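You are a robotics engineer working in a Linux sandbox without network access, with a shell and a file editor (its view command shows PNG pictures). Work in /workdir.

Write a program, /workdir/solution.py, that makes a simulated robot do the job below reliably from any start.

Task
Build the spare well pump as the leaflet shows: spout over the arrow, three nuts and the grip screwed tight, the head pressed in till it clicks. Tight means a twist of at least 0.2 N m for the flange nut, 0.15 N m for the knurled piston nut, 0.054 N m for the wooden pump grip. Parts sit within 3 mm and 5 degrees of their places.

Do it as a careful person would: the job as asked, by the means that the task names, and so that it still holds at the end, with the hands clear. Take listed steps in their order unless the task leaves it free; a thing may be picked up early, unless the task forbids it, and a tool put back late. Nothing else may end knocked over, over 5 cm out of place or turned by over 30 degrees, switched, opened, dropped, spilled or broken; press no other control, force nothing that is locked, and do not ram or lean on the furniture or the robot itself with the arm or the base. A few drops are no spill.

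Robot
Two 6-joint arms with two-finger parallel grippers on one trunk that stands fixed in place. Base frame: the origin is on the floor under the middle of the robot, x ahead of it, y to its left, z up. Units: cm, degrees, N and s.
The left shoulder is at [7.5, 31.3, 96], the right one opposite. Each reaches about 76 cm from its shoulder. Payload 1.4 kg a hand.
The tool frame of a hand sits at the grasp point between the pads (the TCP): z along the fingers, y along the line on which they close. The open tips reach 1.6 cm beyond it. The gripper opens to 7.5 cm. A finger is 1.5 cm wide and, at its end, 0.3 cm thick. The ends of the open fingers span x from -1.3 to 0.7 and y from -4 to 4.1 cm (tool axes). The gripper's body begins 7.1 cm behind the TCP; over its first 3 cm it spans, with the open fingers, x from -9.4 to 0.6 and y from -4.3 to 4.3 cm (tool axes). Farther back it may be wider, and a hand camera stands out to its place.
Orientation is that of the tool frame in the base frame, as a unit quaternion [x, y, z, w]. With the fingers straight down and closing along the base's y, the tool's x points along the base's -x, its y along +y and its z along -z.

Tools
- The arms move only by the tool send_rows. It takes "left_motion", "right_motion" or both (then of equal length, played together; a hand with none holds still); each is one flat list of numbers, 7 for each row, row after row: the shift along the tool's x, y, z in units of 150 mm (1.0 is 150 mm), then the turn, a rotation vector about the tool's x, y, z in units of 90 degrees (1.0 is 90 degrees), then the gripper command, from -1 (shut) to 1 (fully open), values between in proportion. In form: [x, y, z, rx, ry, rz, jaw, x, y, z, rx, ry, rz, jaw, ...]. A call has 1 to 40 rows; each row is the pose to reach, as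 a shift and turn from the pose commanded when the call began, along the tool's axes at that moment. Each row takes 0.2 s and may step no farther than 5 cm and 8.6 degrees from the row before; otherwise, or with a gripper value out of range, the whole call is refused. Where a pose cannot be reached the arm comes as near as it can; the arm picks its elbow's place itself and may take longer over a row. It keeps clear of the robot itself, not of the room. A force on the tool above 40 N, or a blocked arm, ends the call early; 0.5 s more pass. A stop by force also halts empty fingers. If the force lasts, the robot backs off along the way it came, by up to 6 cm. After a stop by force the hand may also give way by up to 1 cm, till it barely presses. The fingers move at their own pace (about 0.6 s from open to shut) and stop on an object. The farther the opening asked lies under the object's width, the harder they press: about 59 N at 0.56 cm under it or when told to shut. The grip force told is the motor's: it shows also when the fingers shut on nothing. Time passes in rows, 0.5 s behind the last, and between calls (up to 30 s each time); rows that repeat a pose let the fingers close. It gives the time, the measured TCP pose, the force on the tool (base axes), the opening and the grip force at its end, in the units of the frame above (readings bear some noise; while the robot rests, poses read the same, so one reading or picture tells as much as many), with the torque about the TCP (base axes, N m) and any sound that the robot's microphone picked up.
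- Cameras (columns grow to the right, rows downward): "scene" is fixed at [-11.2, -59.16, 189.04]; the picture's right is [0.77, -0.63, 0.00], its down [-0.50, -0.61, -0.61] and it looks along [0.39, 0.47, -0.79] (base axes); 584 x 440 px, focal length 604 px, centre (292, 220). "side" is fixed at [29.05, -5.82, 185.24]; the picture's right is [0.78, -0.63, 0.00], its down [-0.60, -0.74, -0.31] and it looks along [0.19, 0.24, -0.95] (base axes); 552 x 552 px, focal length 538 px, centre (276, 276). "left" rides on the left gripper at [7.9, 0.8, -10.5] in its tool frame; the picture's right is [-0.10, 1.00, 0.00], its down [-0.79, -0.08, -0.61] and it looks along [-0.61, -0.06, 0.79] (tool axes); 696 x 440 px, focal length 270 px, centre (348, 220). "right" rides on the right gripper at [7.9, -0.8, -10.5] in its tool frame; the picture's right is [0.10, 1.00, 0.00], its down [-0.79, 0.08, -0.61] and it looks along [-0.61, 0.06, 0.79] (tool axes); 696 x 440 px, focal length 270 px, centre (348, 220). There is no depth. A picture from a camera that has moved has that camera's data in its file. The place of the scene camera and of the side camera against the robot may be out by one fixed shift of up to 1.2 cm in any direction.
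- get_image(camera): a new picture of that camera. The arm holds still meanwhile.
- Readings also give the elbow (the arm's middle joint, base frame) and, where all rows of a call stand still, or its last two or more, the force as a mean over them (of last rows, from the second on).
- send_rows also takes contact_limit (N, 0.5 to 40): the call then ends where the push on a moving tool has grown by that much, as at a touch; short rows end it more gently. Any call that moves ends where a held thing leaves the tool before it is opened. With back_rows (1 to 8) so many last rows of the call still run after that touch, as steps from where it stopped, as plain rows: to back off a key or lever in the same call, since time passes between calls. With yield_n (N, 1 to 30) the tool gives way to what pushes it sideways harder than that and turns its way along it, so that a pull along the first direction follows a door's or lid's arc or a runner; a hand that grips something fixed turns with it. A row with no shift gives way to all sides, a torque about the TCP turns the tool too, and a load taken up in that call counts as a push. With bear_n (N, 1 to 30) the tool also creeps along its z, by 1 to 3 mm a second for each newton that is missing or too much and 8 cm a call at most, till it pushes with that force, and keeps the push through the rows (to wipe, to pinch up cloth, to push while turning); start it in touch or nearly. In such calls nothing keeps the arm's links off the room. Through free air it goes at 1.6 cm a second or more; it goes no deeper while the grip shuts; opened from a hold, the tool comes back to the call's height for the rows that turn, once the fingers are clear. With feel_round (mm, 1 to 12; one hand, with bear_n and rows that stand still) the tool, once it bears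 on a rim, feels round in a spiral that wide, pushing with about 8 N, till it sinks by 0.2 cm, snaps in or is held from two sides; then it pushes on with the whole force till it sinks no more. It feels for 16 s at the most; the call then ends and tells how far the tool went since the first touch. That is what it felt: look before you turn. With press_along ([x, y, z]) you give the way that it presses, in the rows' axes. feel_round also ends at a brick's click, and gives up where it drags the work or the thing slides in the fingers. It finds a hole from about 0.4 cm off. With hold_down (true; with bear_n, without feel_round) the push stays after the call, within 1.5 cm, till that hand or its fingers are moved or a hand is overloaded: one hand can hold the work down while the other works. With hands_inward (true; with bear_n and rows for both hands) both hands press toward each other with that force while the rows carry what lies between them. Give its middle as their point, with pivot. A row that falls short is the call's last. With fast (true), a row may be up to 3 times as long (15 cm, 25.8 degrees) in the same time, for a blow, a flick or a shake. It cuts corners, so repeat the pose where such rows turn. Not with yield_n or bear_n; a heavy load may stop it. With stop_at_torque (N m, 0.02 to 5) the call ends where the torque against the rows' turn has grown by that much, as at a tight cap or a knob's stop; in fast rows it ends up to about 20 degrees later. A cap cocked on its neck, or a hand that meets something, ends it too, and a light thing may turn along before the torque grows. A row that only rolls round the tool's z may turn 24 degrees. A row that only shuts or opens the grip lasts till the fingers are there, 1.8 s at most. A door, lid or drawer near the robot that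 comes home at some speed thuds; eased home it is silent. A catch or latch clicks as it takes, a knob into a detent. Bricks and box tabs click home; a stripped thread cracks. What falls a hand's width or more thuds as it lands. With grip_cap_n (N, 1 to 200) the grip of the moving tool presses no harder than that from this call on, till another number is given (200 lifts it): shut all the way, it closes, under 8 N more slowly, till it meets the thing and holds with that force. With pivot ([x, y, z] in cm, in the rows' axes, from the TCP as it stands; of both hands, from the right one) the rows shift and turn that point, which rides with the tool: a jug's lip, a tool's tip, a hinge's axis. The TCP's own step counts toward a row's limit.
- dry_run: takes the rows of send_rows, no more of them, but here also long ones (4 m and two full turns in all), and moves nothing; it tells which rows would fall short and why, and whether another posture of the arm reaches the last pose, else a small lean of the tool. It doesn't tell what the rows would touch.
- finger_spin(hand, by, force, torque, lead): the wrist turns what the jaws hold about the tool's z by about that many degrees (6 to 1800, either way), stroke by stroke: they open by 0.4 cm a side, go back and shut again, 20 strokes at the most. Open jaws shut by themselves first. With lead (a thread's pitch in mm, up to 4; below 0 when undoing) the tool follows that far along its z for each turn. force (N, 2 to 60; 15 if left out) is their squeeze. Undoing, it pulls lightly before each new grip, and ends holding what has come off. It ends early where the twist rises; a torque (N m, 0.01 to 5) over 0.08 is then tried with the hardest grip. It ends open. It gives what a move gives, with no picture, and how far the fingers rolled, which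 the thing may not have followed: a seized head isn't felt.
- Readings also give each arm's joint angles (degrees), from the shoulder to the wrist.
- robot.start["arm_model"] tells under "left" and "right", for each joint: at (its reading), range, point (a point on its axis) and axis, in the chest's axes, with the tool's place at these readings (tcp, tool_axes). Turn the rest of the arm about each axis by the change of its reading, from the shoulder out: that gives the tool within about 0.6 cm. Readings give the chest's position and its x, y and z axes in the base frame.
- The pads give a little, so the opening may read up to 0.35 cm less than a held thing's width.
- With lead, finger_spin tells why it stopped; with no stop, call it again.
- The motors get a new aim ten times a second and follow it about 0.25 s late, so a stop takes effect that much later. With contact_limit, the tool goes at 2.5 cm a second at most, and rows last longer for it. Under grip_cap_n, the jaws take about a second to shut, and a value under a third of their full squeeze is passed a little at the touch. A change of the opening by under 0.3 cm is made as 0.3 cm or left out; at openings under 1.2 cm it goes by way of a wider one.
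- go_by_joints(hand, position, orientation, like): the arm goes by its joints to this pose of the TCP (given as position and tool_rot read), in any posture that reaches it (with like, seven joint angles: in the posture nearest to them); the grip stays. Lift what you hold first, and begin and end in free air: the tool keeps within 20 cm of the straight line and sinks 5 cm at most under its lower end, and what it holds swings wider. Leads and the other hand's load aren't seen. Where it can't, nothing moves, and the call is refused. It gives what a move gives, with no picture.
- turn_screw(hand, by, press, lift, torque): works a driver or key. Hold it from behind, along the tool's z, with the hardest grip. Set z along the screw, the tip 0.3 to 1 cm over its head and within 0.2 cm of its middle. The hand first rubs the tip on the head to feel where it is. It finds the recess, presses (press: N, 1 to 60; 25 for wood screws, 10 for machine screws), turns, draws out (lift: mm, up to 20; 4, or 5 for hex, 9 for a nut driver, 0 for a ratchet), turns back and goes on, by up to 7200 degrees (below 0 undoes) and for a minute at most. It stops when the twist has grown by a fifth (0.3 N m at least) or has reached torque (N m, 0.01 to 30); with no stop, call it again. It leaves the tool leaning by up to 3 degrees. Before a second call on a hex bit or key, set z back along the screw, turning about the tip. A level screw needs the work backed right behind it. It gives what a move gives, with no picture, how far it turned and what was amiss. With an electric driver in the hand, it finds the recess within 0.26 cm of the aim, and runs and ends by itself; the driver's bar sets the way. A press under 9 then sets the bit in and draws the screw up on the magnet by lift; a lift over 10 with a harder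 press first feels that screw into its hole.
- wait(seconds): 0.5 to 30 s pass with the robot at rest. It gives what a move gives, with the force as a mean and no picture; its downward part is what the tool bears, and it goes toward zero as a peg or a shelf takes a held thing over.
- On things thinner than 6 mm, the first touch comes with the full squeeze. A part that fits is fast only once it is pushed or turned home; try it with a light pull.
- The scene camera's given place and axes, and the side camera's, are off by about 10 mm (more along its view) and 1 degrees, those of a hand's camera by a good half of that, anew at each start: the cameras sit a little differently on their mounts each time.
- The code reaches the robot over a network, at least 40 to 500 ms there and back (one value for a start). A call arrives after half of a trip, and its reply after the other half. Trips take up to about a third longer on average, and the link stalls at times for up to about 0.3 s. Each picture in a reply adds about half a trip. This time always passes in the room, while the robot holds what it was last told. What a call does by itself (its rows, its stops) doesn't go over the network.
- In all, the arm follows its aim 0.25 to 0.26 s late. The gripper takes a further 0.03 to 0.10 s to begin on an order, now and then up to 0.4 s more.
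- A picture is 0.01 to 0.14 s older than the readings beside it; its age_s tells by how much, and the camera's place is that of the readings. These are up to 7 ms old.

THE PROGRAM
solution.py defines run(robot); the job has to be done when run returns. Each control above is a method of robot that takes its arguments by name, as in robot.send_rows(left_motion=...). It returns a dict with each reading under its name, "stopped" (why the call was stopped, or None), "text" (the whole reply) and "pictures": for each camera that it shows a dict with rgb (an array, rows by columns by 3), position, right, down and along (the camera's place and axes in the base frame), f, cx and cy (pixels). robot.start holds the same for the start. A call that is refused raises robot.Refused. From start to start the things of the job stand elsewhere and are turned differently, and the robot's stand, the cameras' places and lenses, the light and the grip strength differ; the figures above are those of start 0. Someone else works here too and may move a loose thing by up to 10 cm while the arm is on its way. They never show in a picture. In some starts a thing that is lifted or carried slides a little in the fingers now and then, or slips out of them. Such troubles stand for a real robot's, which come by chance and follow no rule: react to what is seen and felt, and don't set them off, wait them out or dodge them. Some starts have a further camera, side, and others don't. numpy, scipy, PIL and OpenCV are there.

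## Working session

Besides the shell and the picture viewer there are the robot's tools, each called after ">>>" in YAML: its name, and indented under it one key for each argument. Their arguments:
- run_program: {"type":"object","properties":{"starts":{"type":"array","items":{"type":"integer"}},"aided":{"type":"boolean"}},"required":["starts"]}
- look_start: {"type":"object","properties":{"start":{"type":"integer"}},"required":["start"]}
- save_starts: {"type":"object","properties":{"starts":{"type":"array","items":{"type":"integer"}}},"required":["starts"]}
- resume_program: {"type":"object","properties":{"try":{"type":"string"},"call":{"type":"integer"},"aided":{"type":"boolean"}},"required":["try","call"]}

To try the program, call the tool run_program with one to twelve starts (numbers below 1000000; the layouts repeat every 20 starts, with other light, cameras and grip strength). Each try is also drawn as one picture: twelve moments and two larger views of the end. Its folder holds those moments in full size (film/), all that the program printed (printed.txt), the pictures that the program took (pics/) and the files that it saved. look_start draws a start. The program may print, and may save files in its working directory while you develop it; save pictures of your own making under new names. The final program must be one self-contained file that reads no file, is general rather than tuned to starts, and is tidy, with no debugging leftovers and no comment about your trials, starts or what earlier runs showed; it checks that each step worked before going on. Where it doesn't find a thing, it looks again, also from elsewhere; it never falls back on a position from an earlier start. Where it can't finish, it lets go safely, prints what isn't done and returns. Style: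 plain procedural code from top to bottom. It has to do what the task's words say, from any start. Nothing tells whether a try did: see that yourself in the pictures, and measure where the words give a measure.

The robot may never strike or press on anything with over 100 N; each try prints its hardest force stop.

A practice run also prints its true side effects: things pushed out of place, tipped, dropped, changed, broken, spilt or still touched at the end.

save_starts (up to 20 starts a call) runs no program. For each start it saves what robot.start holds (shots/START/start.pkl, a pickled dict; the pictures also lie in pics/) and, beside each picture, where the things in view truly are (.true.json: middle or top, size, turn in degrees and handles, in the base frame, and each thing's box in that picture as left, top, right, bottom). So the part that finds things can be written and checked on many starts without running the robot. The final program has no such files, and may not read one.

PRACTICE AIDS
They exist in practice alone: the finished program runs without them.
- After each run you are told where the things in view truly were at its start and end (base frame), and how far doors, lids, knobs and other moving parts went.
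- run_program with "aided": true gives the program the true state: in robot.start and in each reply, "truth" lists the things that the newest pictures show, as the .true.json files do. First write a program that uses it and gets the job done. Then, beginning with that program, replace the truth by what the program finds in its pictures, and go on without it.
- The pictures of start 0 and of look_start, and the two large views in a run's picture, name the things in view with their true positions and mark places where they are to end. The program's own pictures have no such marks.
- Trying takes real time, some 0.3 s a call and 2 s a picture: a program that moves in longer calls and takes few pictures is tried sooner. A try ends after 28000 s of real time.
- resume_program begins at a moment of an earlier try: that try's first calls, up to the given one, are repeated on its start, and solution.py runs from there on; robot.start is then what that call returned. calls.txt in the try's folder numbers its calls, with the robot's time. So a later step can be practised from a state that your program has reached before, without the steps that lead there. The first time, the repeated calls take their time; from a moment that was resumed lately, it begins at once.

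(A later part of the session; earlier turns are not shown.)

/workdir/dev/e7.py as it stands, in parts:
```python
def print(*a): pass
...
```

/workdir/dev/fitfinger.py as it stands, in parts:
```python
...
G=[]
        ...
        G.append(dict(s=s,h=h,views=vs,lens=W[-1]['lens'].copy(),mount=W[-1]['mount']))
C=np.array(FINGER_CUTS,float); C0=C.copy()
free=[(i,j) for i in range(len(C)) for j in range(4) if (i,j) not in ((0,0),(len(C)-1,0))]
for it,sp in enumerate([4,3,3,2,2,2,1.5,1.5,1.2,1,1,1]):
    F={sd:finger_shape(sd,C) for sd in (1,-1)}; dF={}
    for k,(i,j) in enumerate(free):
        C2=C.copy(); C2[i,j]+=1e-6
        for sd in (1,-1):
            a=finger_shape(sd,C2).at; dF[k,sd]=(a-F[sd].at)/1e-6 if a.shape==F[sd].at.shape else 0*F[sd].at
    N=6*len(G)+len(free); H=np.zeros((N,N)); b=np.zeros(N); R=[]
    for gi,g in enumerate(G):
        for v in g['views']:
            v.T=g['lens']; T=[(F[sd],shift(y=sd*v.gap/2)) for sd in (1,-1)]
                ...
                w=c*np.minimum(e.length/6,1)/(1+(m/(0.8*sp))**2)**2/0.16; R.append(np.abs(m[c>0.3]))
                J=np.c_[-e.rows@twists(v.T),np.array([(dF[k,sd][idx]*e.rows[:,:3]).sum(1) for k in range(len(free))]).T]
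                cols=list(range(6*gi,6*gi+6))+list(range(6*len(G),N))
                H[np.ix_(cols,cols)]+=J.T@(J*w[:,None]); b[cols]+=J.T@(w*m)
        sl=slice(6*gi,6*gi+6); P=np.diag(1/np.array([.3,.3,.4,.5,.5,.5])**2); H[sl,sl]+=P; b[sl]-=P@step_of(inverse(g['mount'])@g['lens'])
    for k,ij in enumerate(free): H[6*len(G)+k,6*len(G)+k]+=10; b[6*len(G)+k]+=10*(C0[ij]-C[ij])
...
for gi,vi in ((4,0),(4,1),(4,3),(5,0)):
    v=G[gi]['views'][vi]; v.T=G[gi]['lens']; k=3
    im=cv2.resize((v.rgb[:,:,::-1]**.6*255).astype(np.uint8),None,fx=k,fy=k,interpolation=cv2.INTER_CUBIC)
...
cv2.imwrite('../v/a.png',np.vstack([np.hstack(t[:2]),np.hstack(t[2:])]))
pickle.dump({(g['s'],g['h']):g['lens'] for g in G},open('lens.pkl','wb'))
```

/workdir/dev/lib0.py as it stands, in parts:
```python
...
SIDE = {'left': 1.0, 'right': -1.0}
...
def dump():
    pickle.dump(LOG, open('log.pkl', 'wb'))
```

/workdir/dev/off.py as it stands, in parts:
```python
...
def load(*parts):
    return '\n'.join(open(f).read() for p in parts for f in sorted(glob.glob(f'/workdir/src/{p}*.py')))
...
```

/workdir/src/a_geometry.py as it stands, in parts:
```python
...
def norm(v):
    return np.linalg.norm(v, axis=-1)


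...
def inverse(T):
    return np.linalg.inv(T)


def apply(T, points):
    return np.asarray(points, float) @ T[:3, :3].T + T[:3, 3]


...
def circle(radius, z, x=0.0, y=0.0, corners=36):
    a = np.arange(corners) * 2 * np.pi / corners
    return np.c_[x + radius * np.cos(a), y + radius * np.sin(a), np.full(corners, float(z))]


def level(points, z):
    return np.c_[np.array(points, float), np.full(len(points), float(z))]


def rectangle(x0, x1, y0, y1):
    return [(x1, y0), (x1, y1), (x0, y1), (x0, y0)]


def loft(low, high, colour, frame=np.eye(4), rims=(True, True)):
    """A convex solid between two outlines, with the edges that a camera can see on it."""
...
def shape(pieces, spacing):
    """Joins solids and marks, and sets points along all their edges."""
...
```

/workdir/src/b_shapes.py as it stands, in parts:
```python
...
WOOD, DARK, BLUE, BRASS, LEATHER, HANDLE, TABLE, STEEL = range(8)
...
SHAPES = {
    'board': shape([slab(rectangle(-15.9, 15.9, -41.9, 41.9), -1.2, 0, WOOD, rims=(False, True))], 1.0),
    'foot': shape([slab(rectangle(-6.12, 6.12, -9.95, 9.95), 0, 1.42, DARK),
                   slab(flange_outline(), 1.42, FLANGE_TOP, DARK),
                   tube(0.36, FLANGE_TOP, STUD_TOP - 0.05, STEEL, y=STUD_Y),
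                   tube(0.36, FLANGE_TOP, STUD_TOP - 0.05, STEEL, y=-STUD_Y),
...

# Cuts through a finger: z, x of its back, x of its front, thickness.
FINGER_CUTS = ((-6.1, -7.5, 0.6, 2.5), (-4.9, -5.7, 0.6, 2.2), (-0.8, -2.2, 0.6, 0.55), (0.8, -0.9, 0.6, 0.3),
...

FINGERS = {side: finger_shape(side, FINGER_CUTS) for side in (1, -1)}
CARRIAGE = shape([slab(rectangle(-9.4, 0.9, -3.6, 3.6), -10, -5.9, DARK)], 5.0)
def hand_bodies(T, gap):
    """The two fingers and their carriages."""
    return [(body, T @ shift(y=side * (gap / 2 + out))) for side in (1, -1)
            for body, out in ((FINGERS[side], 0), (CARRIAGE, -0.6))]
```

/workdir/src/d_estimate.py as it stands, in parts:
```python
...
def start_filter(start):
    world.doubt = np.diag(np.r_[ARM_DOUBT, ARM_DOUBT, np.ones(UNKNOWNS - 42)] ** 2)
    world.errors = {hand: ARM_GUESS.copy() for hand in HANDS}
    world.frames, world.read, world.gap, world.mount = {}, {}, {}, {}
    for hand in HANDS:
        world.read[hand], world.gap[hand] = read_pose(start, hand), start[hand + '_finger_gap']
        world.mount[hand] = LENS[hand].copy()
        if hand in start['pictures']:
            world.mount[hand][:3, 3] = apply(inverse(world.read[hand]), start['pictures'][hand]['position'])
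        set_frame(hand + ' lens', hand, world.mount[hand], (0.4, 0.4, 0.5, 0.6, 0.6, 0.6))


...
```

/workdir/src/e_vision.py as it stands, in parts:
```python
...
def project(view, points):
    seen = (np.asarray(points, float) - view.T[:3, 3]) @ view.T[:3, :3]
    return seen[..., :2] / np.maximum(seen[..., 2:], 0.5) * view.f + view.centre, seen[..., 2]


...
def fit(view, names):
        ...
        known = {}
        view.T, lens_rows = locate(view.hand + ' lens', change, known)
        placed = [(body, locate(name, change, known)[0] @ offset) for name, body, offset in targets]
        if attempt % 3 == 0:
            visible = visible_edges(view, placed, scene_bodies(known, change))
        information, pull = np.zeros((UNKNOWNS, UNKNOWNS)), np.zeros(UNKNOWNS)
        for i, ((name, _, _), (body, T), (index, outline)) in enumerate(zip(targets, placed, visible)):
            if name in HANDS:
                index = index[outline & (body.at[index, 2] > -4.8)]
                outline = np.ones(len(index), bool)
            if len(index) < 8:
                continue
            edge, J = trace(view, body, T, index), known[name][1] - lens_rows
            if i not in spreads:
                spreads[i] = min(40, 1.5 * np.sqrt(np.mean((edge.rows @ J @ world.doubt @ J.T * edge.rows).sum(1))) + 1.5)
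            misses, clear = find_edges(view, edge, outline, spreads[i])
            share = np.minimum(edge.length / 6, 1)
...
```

View /workdir/v/a.png

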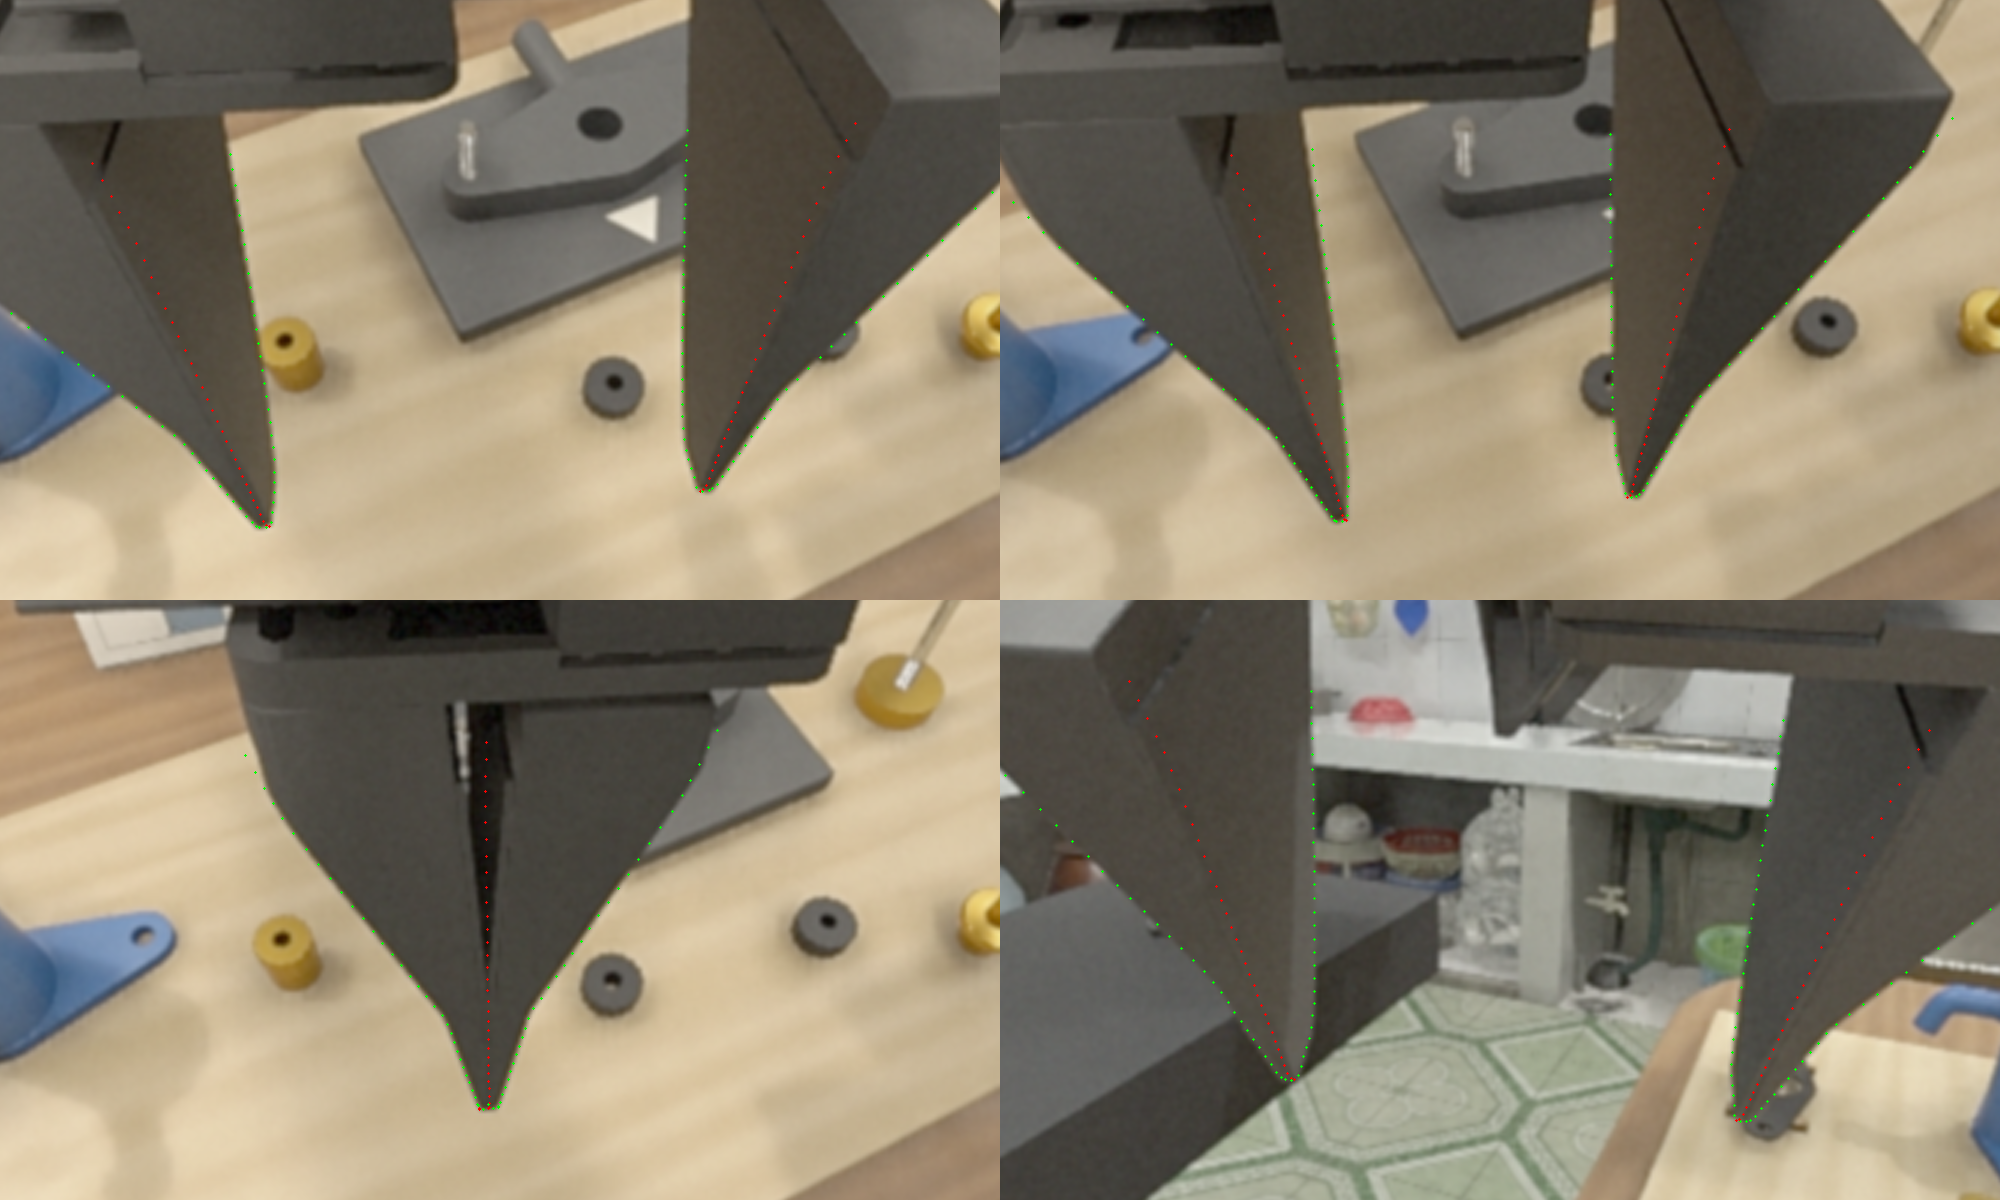

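```bash
cd /workdir/dev; python3 - <<'E'
import re
s=open('../src/b_shapes.py').read()
a=s.index('# Cuts through a finger'); b=s.index('FINGERS = ')
s=s[:a]+'''# Cuts through a finger: z, x of its back and of its front, y of its inner and of its outer face.
FINGER_CUTS = ((-6.1, -7.5, 0.9, 0.0, 2.33), (-5.0, -5.04, 0.87, 0.0, 2.14), (-3.0, -3.8, 0.85, 0.0, 1.3), (-1.33, -2.71, 0.84, 0.0, 0.61),
               (1.22, -0.9, 0.82, 0.0, 0.17), (1.6, -0.37, 0.64, 0.0, 0.17))


def finger_shape(side, cuts):
    outlines = [level(rectangle(back, front, *sorted((side * inner, side * outer))), z)
                for z, back, front, inner, outer in cuts]
    return shape([loft(low, high, DARK, rims=(False, high is outlines[-1]))
                  for low, high in zip(outlines, outlines[1:])], 0.25)


'''+s[b:]
open('../src/b_shapes.py','w').write(s)
s=open('fitfinger.py').read()
s=s.replace("C=np.array(FINGER_CUTS,float); C0=C.copy()","C=np.array(FINGER_CUTS*2,float); C0=C.copy(); n=len(FINGER_CUTS); LS=pickle.load(open('lens.pkl','rb'))\nfor g in G: g['lens']=LS[g['s'],g['h']]\ndef fs(sd,h,C): return finger_shape(sd,C[:n] if sd*SIDE[h]>0 or len(sys.argv)>1 else C[n:])")
s=s.replace("for j in range(4) if (i,j) not in ((0,0),(len(C)-1,0))]","for j in range(5) if i%n>0 and (i%n,j) not in ((n-1,0),(n-1,3))]")
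s=s.replace("F={sd:finger_shape(sd,C) for sd in (1,-1)}; dF={}","FF={h:{sd:fs(sd,h,C) for sd in (1,-1)} for h in HANDS}; dF={}")
s=s.replace("""        for sd in (1,-1):
            a=finger_shape(sd,C2).at; dF[k,sd]=""","""        for sd,h in ((1,'left'),(-1,'left'),(1,'right'),(-1,'right')):
            F=FF[h]; a=fs(sd,h,C2).at; dF[k,sd,h]=""")
s=s.replace("        for v in g['views']:","        F=FF[g['h']]\n        for v in g['views']:").replace("dF[k,sd][idx]","dF[k,sd,g['h']][idx]").replace(">-5.6",">-4.8").replace("[4,3,3,2,2,2,1.5,1.5,1.2,1,1,1]","[2,2,2,1.5,1.5,1.2,1,1,1,1]")
s=s.replace("v=G[gi]['views'][vi];","F=FF[G[gi]['h']]; v=G[gi]['views'][vi];").replace("np.array([.3,.3,.4,.5,.5,.5])","np.array([.35,.35,.7,.5,.5,.5])").replace("pickle.dump({(g","0 and pickle.dump({(g")
open('fitfinger.py','w').write(s)
E
python3 fitfinger.py | grep -v '^ *\[ *[-0-9]\|^\[\[ '; python3 fitfinger.py 1 | grep -v '^ \['
```

```text
0 0.18 0.94; 1 0.16 0.88; 2 0.15 0.68; 3 0.15 0.57; 4 0.14 0.53; 5 0.14 0.5; 6 0.14 0.5; 7 0.13 0.48; 8 0.13 0.5; 9 0.13 0.5; 
[[-6.1, -7.5, 0.9, 0.0, 2.33], [-4.73, -5.54, 0.96, 0.18, 2.07], [-3.02, -3.9, 0.97, 0.08, 1.34], [-1.32, -2.74, 0.95, 0.04, 0.64], [1.24, -0.7, 0.94, -0.02, 0.19], [1.6, -0.23, 0.76, 0.0, 0.18], [-6.1, -7.5, 0.9, 0.0, 2.33], [-5.06, -4.89, 1.0, -0.09, 2.13], [-2.23, -3.82, 1.01, 0.17, 0.93], [-1.32, -2.8, 0.98, 0.05, 0.58], [1.22, -0.95, 0.98, 0.05, 0.13], [1.6, -0.26, 0.77, 0.0, 0.07]]
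left [ 0.01 -0.15 -0.13 -0.08 -0.04  0.07]
right [ 0.01 -0.05  0.16  0.04 -0.01  0.05]
0 0.18 0.94; 1 0.17 0.86; 2 0.17 0.74; 3 0.16 0.57; 4 0.16 0.6; 5 0.16 0.54; 6 0.15 0.55; 7 0.15 0.56; 8 0.15 0.53; 9 0.15 0.54; 
[[-6.1, -7.5, 0.9, 0.0, 2.33], [-4.66, -5.57, 0.91, 0.15, 2.0], [-2.98, -3.92, 0.92, 0.06, 1.29], [-1.32, -2.76, 0.89, 0.02, 0.61], [1.24, -0.56, 0.87, -0.06, 0.16], [1.6, -0.26, 0.69, 0.0, 0.17], [-6.1, -7.5, 0.9, 0.0, 2.33], [-5.0, -5.04, 0.87, 0.0, 2.14], [-3.0, -3.8, 0.85, 0.0, 1.3], [-1.33, -2.71, 0.84, 0.0, 0.61], [1.22, -0.9, 0.82, 0.0, 0.17], [1.6, -0.37, 0.64, 0.0, 0.17]]
[ 0.01 -0.04  0.06 -0.05 -0.01  0.06] [0.27 0.38 0.74 0.36 0.4  0.27]
[[ 0.26 -0.14 -0.11 -0.36  0.11  0.06]
left [-0.04 -0.09 -0.09 -0.13  0.15  0.06]
right [ 0.05  0.01  0.2   0.02 -0.17  0.05]
```

```bash
cd /workdir/dev; python3 - <<'E'
s=open('../src/b_shapes.py').read()
a=s.index('FINGER_CUTS = '); b=s.index('def finger_shape')
s=s[:a]+'''FINGER_CUTS = ((-6.1, -7.5, 0.92, 0.15, 2.3), (-4.66, -5.57, 0.91, 0.15, 2.0), (-2.98, -3.92, 0.92, 0.06, 1.29),
               (-1.32, -2.76, 0.89, 0.02, 0.61), (1.24, -0.56, 0.87, -0.04, 0.16), (1.6, -0.26, 0.69, 0.0, 0.16))


'''+s[b:]
open('../src/b_shapes.py','w').write(s)
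s=open('../src/d_estimate.py').read()
s=s.replace("(0.4, 0.4, 0.5, 0.6, 0.6, 0.6)","(0.35, 0.35, 0.75, 0.5, 0.5, 0.5)")
open('../src/d_estimate.py','w').write(s)
s=open('../src/e_vision.py').read()
s=s.replace("> -4.8)]","> -4.6)]")
open('../src/e_vision.py','w').write(s)
E
python3 boot.py | grep -v '^[0-9]* [lr] '
cat > colours.py <<'E'
from off import *
D=pickle.load(open('boot.pkl','rb'))
rng=np.random.default_rng(0); S=[]
for s,(V,O) in D.items():
    for vi,v in enumerate(V):
        if v['met']<0.8: continue
        rgb=cv2.GaussianBlur(v['raw'].astype(np.float32)/255,(0,0),0.6)
        view=SimpleNamespace(T=v['T'],f=269.8,centre=np.array([347.5,219.5]))
        lab=np.full((440,696),-1,np.int16)
        def poly(P,c,grow=0):
            u,d=project(view,P)
            if d.min()<1: return
            h=cv2.convexHull(np.rint(u*8).astype(np.int32)); m=np.zeros((440,696),np.uint8); cv2.fillConvexPoly(m,h,1,8,3)
            lab[cv2.dilate(m,np.ones((5,5)))>0]=-1; lab[cv2.erode(m,np.ones((3,3)))>0]=c
        # ground by ray casting
        uu,vv=np.meshgrid(np.arange(696),np.arange(440)); ray=np.stack([(uu-347.5)/269.8,(vv-219.5)/269.8,np.ones_like(uu)],-1)@v['T'][:3,:3].T
        for z,c in ((72,TABLE),(73.2,WOOD)):
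            t=(z-v['T'][2,3])/ray[...,2]; P=apply(inverse(O['board']),v['T'][:3,3]+t[...,None]*ray); ax,ay=np.abs(P[...,0]),np.abs(P[...,1])
            if c==TABLE: lab[(t>0)&(P[...,0]<19)&(P[...,0]>-16.5)&(ay<50)&(ay>42.5)|(t>0)&(P[...,0]>16.5)&(P[...,0]<19.5)&(ay<42)]=c
            else: lab[(t>0)&(ax<17)&(ay<43)]=-1; lab[(t>0)&(ax<15.5)&(ay<41.5)]=c
        sol=[(norm(apply(T,so.middle)-v['T'][:3,3])+(50 if n=='foot' and i==0 else 0),apply(T,so.corners),so.colour) for n,T in O.items() if n!='board' for i,so in enumerate(SHAPES[n].solids)]
        for d,P,c in sorted(sol,key=lambda x:-x[0]): poly(P,c if c!=STEEL else -1)
        for n in ('gasket','foot'):
            poly(apply(O[n],circle(2.1,0.2) if n=='gasket' else level([(3.2,1.5),(3.2,-1.5),(5.8,0)],1.42)),-1)
        Tt=v['T']@inverse(v['lens'])
        for body,T in hand_bodies(Tt,v['gap']):
            for so in body.solids: poly(apply(T,so.corners),-1)
        lab[300:]=-1
        B=rgb[lab==WOOD]
        if len(B)<2000: continue
        l=B.sum(1); ref=np.median(B[(l>np.percentile(l,40))&(l<np.percentile(l,90))],0)
        for c in range(7):
            P=rgb[lab==c]
            if len(P): P=P[rng.integers(0,len(P),min(len(P),300))]; S.append(np.c_[P,np.tile(ref,(len(P),1)),np.full(len(P),c),np.full(len(P),s)])
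S=np.vstack(S); np.save('colours.npy',S); print(np.bincount(S[:,6].astype(int)))
F=np.log((S[:,:3]+0.02)/(S[:,3:6]+0.02)); f=np.c_[F[:,0]-F[:,1],F[:,2]-F[:,1],F[:,1]]
cols=[(170,220,240),(60,60,60),(255,0,0),(0,200,230),(0,0,200),(200,0,200),(0,160,0)]
im=np.full((700,1800,3),255,np.uint8)
for i in rng.permutation(len(S))[:60000]:
    c=cols[int(S[i,6])]
    for k,(a,b) in enumerate(((0,1),(0,2),(1,2))):
        x=int(600*k+300+f[i,a]*(250 if a==0 else 170)-(0 if a==0 else -30)); y=int(300-f[i,b]*200) if b==1 else int(100-f[i,b]*230)
        if 0<=x<1800 and 0<=y<700: im[y,x]=c
cv2.imwrite('../v/a.png',im)
E
python3 colours.py
```

```text
1 [0.93 0.92 0.93 0.93 0.94 0.93 0.91 0.92 0.94 0.94 0.94 0.94 0.93 0.91 0.94 0.87 0.89 0.78]
12 [0.9  0.89 0.91 0.89 0.93 0.91 0.88 0.93 0.93 0.92 0.93 0.91 0.91 0.89 0.92 0.85 0.87 0.9 ]
7 [0.9  0.9  0.87 0.91 0.95 0.89 0.94 0.93 0.92 0.93 0.91 0.92 0.93 0.9  0.94]
20 [0.94 0.94 0.92 0.93 0.9  0.86 0.92 0.84]
22 [0.9  0.92 0.93 0.91 0.9  0.96 0.93 0.9 ]
23 [0.85 0.86 0.87 0.85 0.89 0.93 0.9  0.9 ]
26 [0.86 0.88 0.87 0.85 0.87 0.91 0.86 0.88]
27 [0.93 0.94 0.93 0.93 0.9  0.94 0.94 0.9 ]
29 [0.73 0.82 0.76 0.87 0.6  0.92 0.95 0.91]
30 [0.84 0.96 0.92 0.94 0.83 0.95 0.9  0.87]
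33 [0.83 0.8  0.22 0.22 0.85 0.87 0.87 0.91]
34 [0.87 0.9  0.86 0.78 0.93 0.95 0.94 0.9 ]
35 [0.85 0.88 0.84 0.88 0.88 0.93 0.89 0.86]
37 [0.8  0.92 0.66 0.87 0.9  0.92 0.94 0.94]
39 [0.9  0.93 0.89 0.87 0.81 0.96 0.93 0.9 ]
[41100 41100 38336 37695 13055 26046 41100]
```

View /workdir/v/a.png

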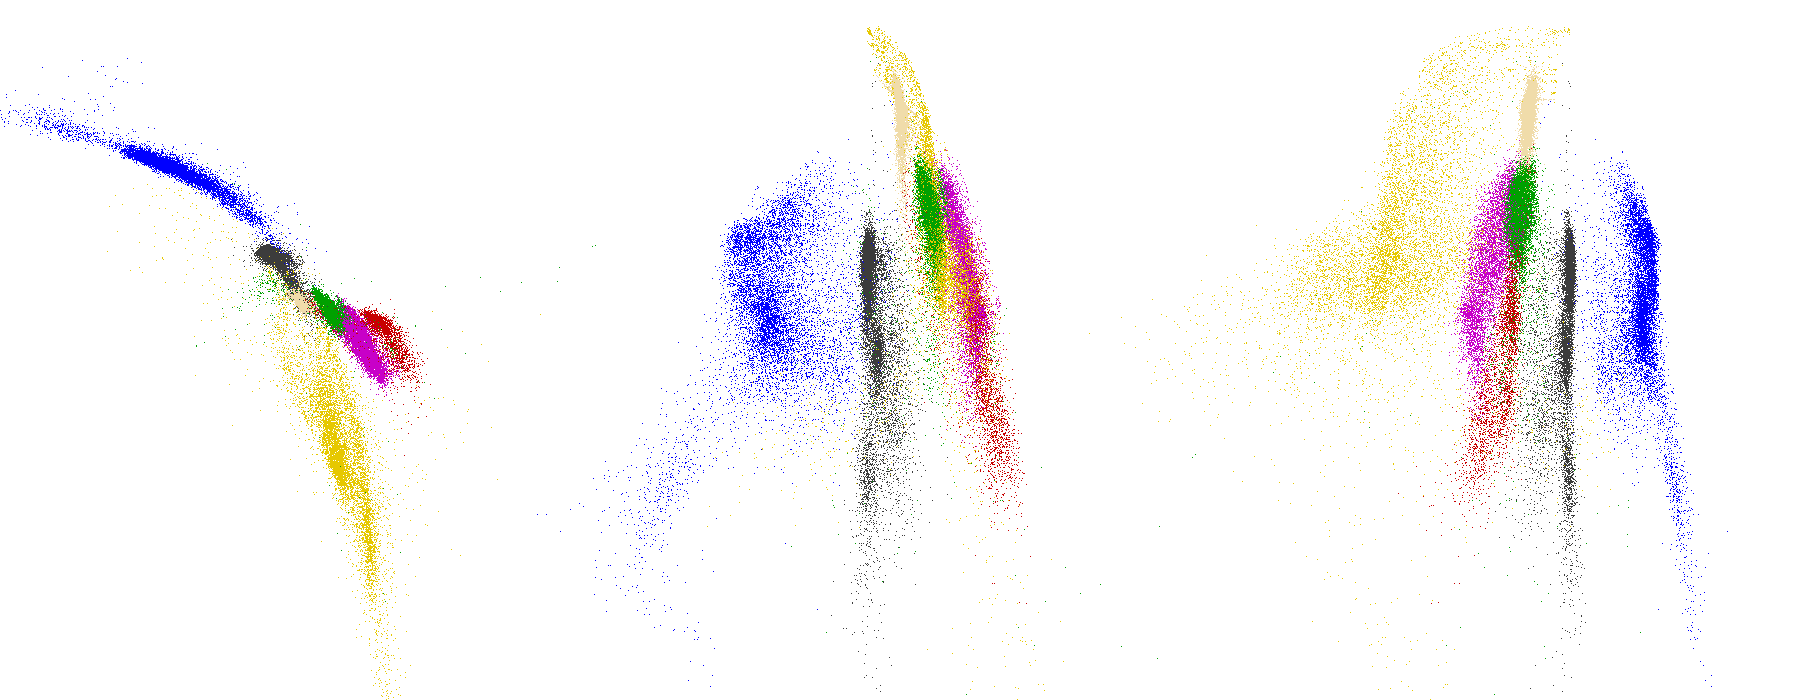

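```bash
cd /workdir/dev; cat > fitcol.py <<'E'
from off import *
S=np.load('colours.npy'); F=np.log((S[:,:3]+0.02)/(S[:,3:6]+0.02)); f=np.c_[F[:,0]-F[:,1],F[:,2]-F[:,1],F[:,1]]; y=S[:,6].astype(int)
names='WOOD DARK BLUE BRASS LEATHER HANDLE TABLE'.split(); rows=[]
def dens(x,r):
    d=(x-r[:3])/r[3:6]; return np.exp(-0.5*((d[:,0]**2-2*r[6]*d[:,0]*d[:,1]+d[:,1]**2)/(1-r[6]**2)+d[:,2]**2))/(np.prod(r[3:6])*np.sqrt(1-r[6]**2)*15.75)
for c,K in zip(range(7),(1,2,2,3,1,1,1)):
    x=f[y==c]; o=np.argsort(x[:,1]); R=np.zeros((len(x),K))
    for k,ch in enumerate(np.array_split(o,K)): R[ch,k]=1
    for it in range(25):
        P=[]
        for k in range(K):
            m=np.average(x,0,R[:,k]); C=np.cov(x.T,aweights=R[:,k])+np.diag([0.02,0.025,0.2])**2; s=np.sqrt(np.diag(C)); P.append(np.r_[m,s,C[0,1]/s[0]/s[1],R[:,k].mean()])
        R=np.array([p[7]*dens(x,p) for p in P]).T; R/=R.sum(1,keepdims=True)+0.01
    for p in P: rows.append((c,p)); print(f"({names[c]}, {', '.join(f'{v:.2f}' for v in p[:3])}, {', '.join(f'{v:.3f}' for v in p[3:6]*1.15)}, {p[6]:.2f}, {p[7]:.2f}),")
L=np.zeros((len(f),8)); L[:,7]=0.02
for c,p in rows: p=p.copy(); p[3:6]*=1.15; L[:,c]+=p[7]*dens(f,p)*(4 if c in (0,6) else 1)
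L/=L.sum(1,keepdims=True)
for c in range(7): print(names[c],L[y==c].mean(0))
E
python3 fitcol.py
```

```text
(WOOD, 0.00, -0.00, -0.05, 0.029, 0.038, 0.257, -0.26, 1.00),
(DARK, -0.02, 0.08, -1.23, 0.053, 0.096, 0.425, -0.63, 0.14),
(DARK, -0.12, 0.23, -0.92, 0.037, 0.039, 0.433, -0.29, 0.85),
(BLUE, -0.24, 0.46, -0.92, 0.106, 0.114, 0.408, -0.85, 0.12),
(BLUE, -0.52, 0.67, -0.85, 0.122, 0.073, 0.365, -0.83, 0.84),
(BRASS, 0.22, -0.88, -0.79, 0.084, 0.431, 0.329, -0.77, 0.49),
(BRASS, 0.13, -0.70, -0.49, 0.049, 0.182, 0.373, -0.57, 0.35),
(BRASS, -0.02, -0.27, 0.09, 0.071, 0.277, 0.295, -0.69, 0.09),
(LEATHER, 0.31, -0.17, -1.12, 0.101, 0.109, 0.417, -0.61, 0.98),
(HANDLE, 0.26, -0.23, -0.73, 0.060, 0.111, 0.350, -0.71, 1.00),
(TABLE, 0.12, -0.06, -0.49, 0.038, 0.054, 0.277, -0.48, 0.96),
WOOD [0.99 0.   0.   0.   0.   0.   0.01 0.  ]
DARK [0.01 0.97 0.   0.   0.   0.   0.01 0.  ]
BLUE [0.   0.01 0.95 0.   0.   0.   0.   0.04]
BRASS [0.02 0.01 0.01 0.9  0.   0.   0.01 0.05]
LEATHER [0.02 0.   0.   0.   0.77 0.13 0.08 0.01]
HANDLE [0.   0.   0.   0.   0.13 0.7  0.17 0.  ]
TABLE [0.01 0.02 0.   0.01 0.02 0.02 0.93 0.01]
```

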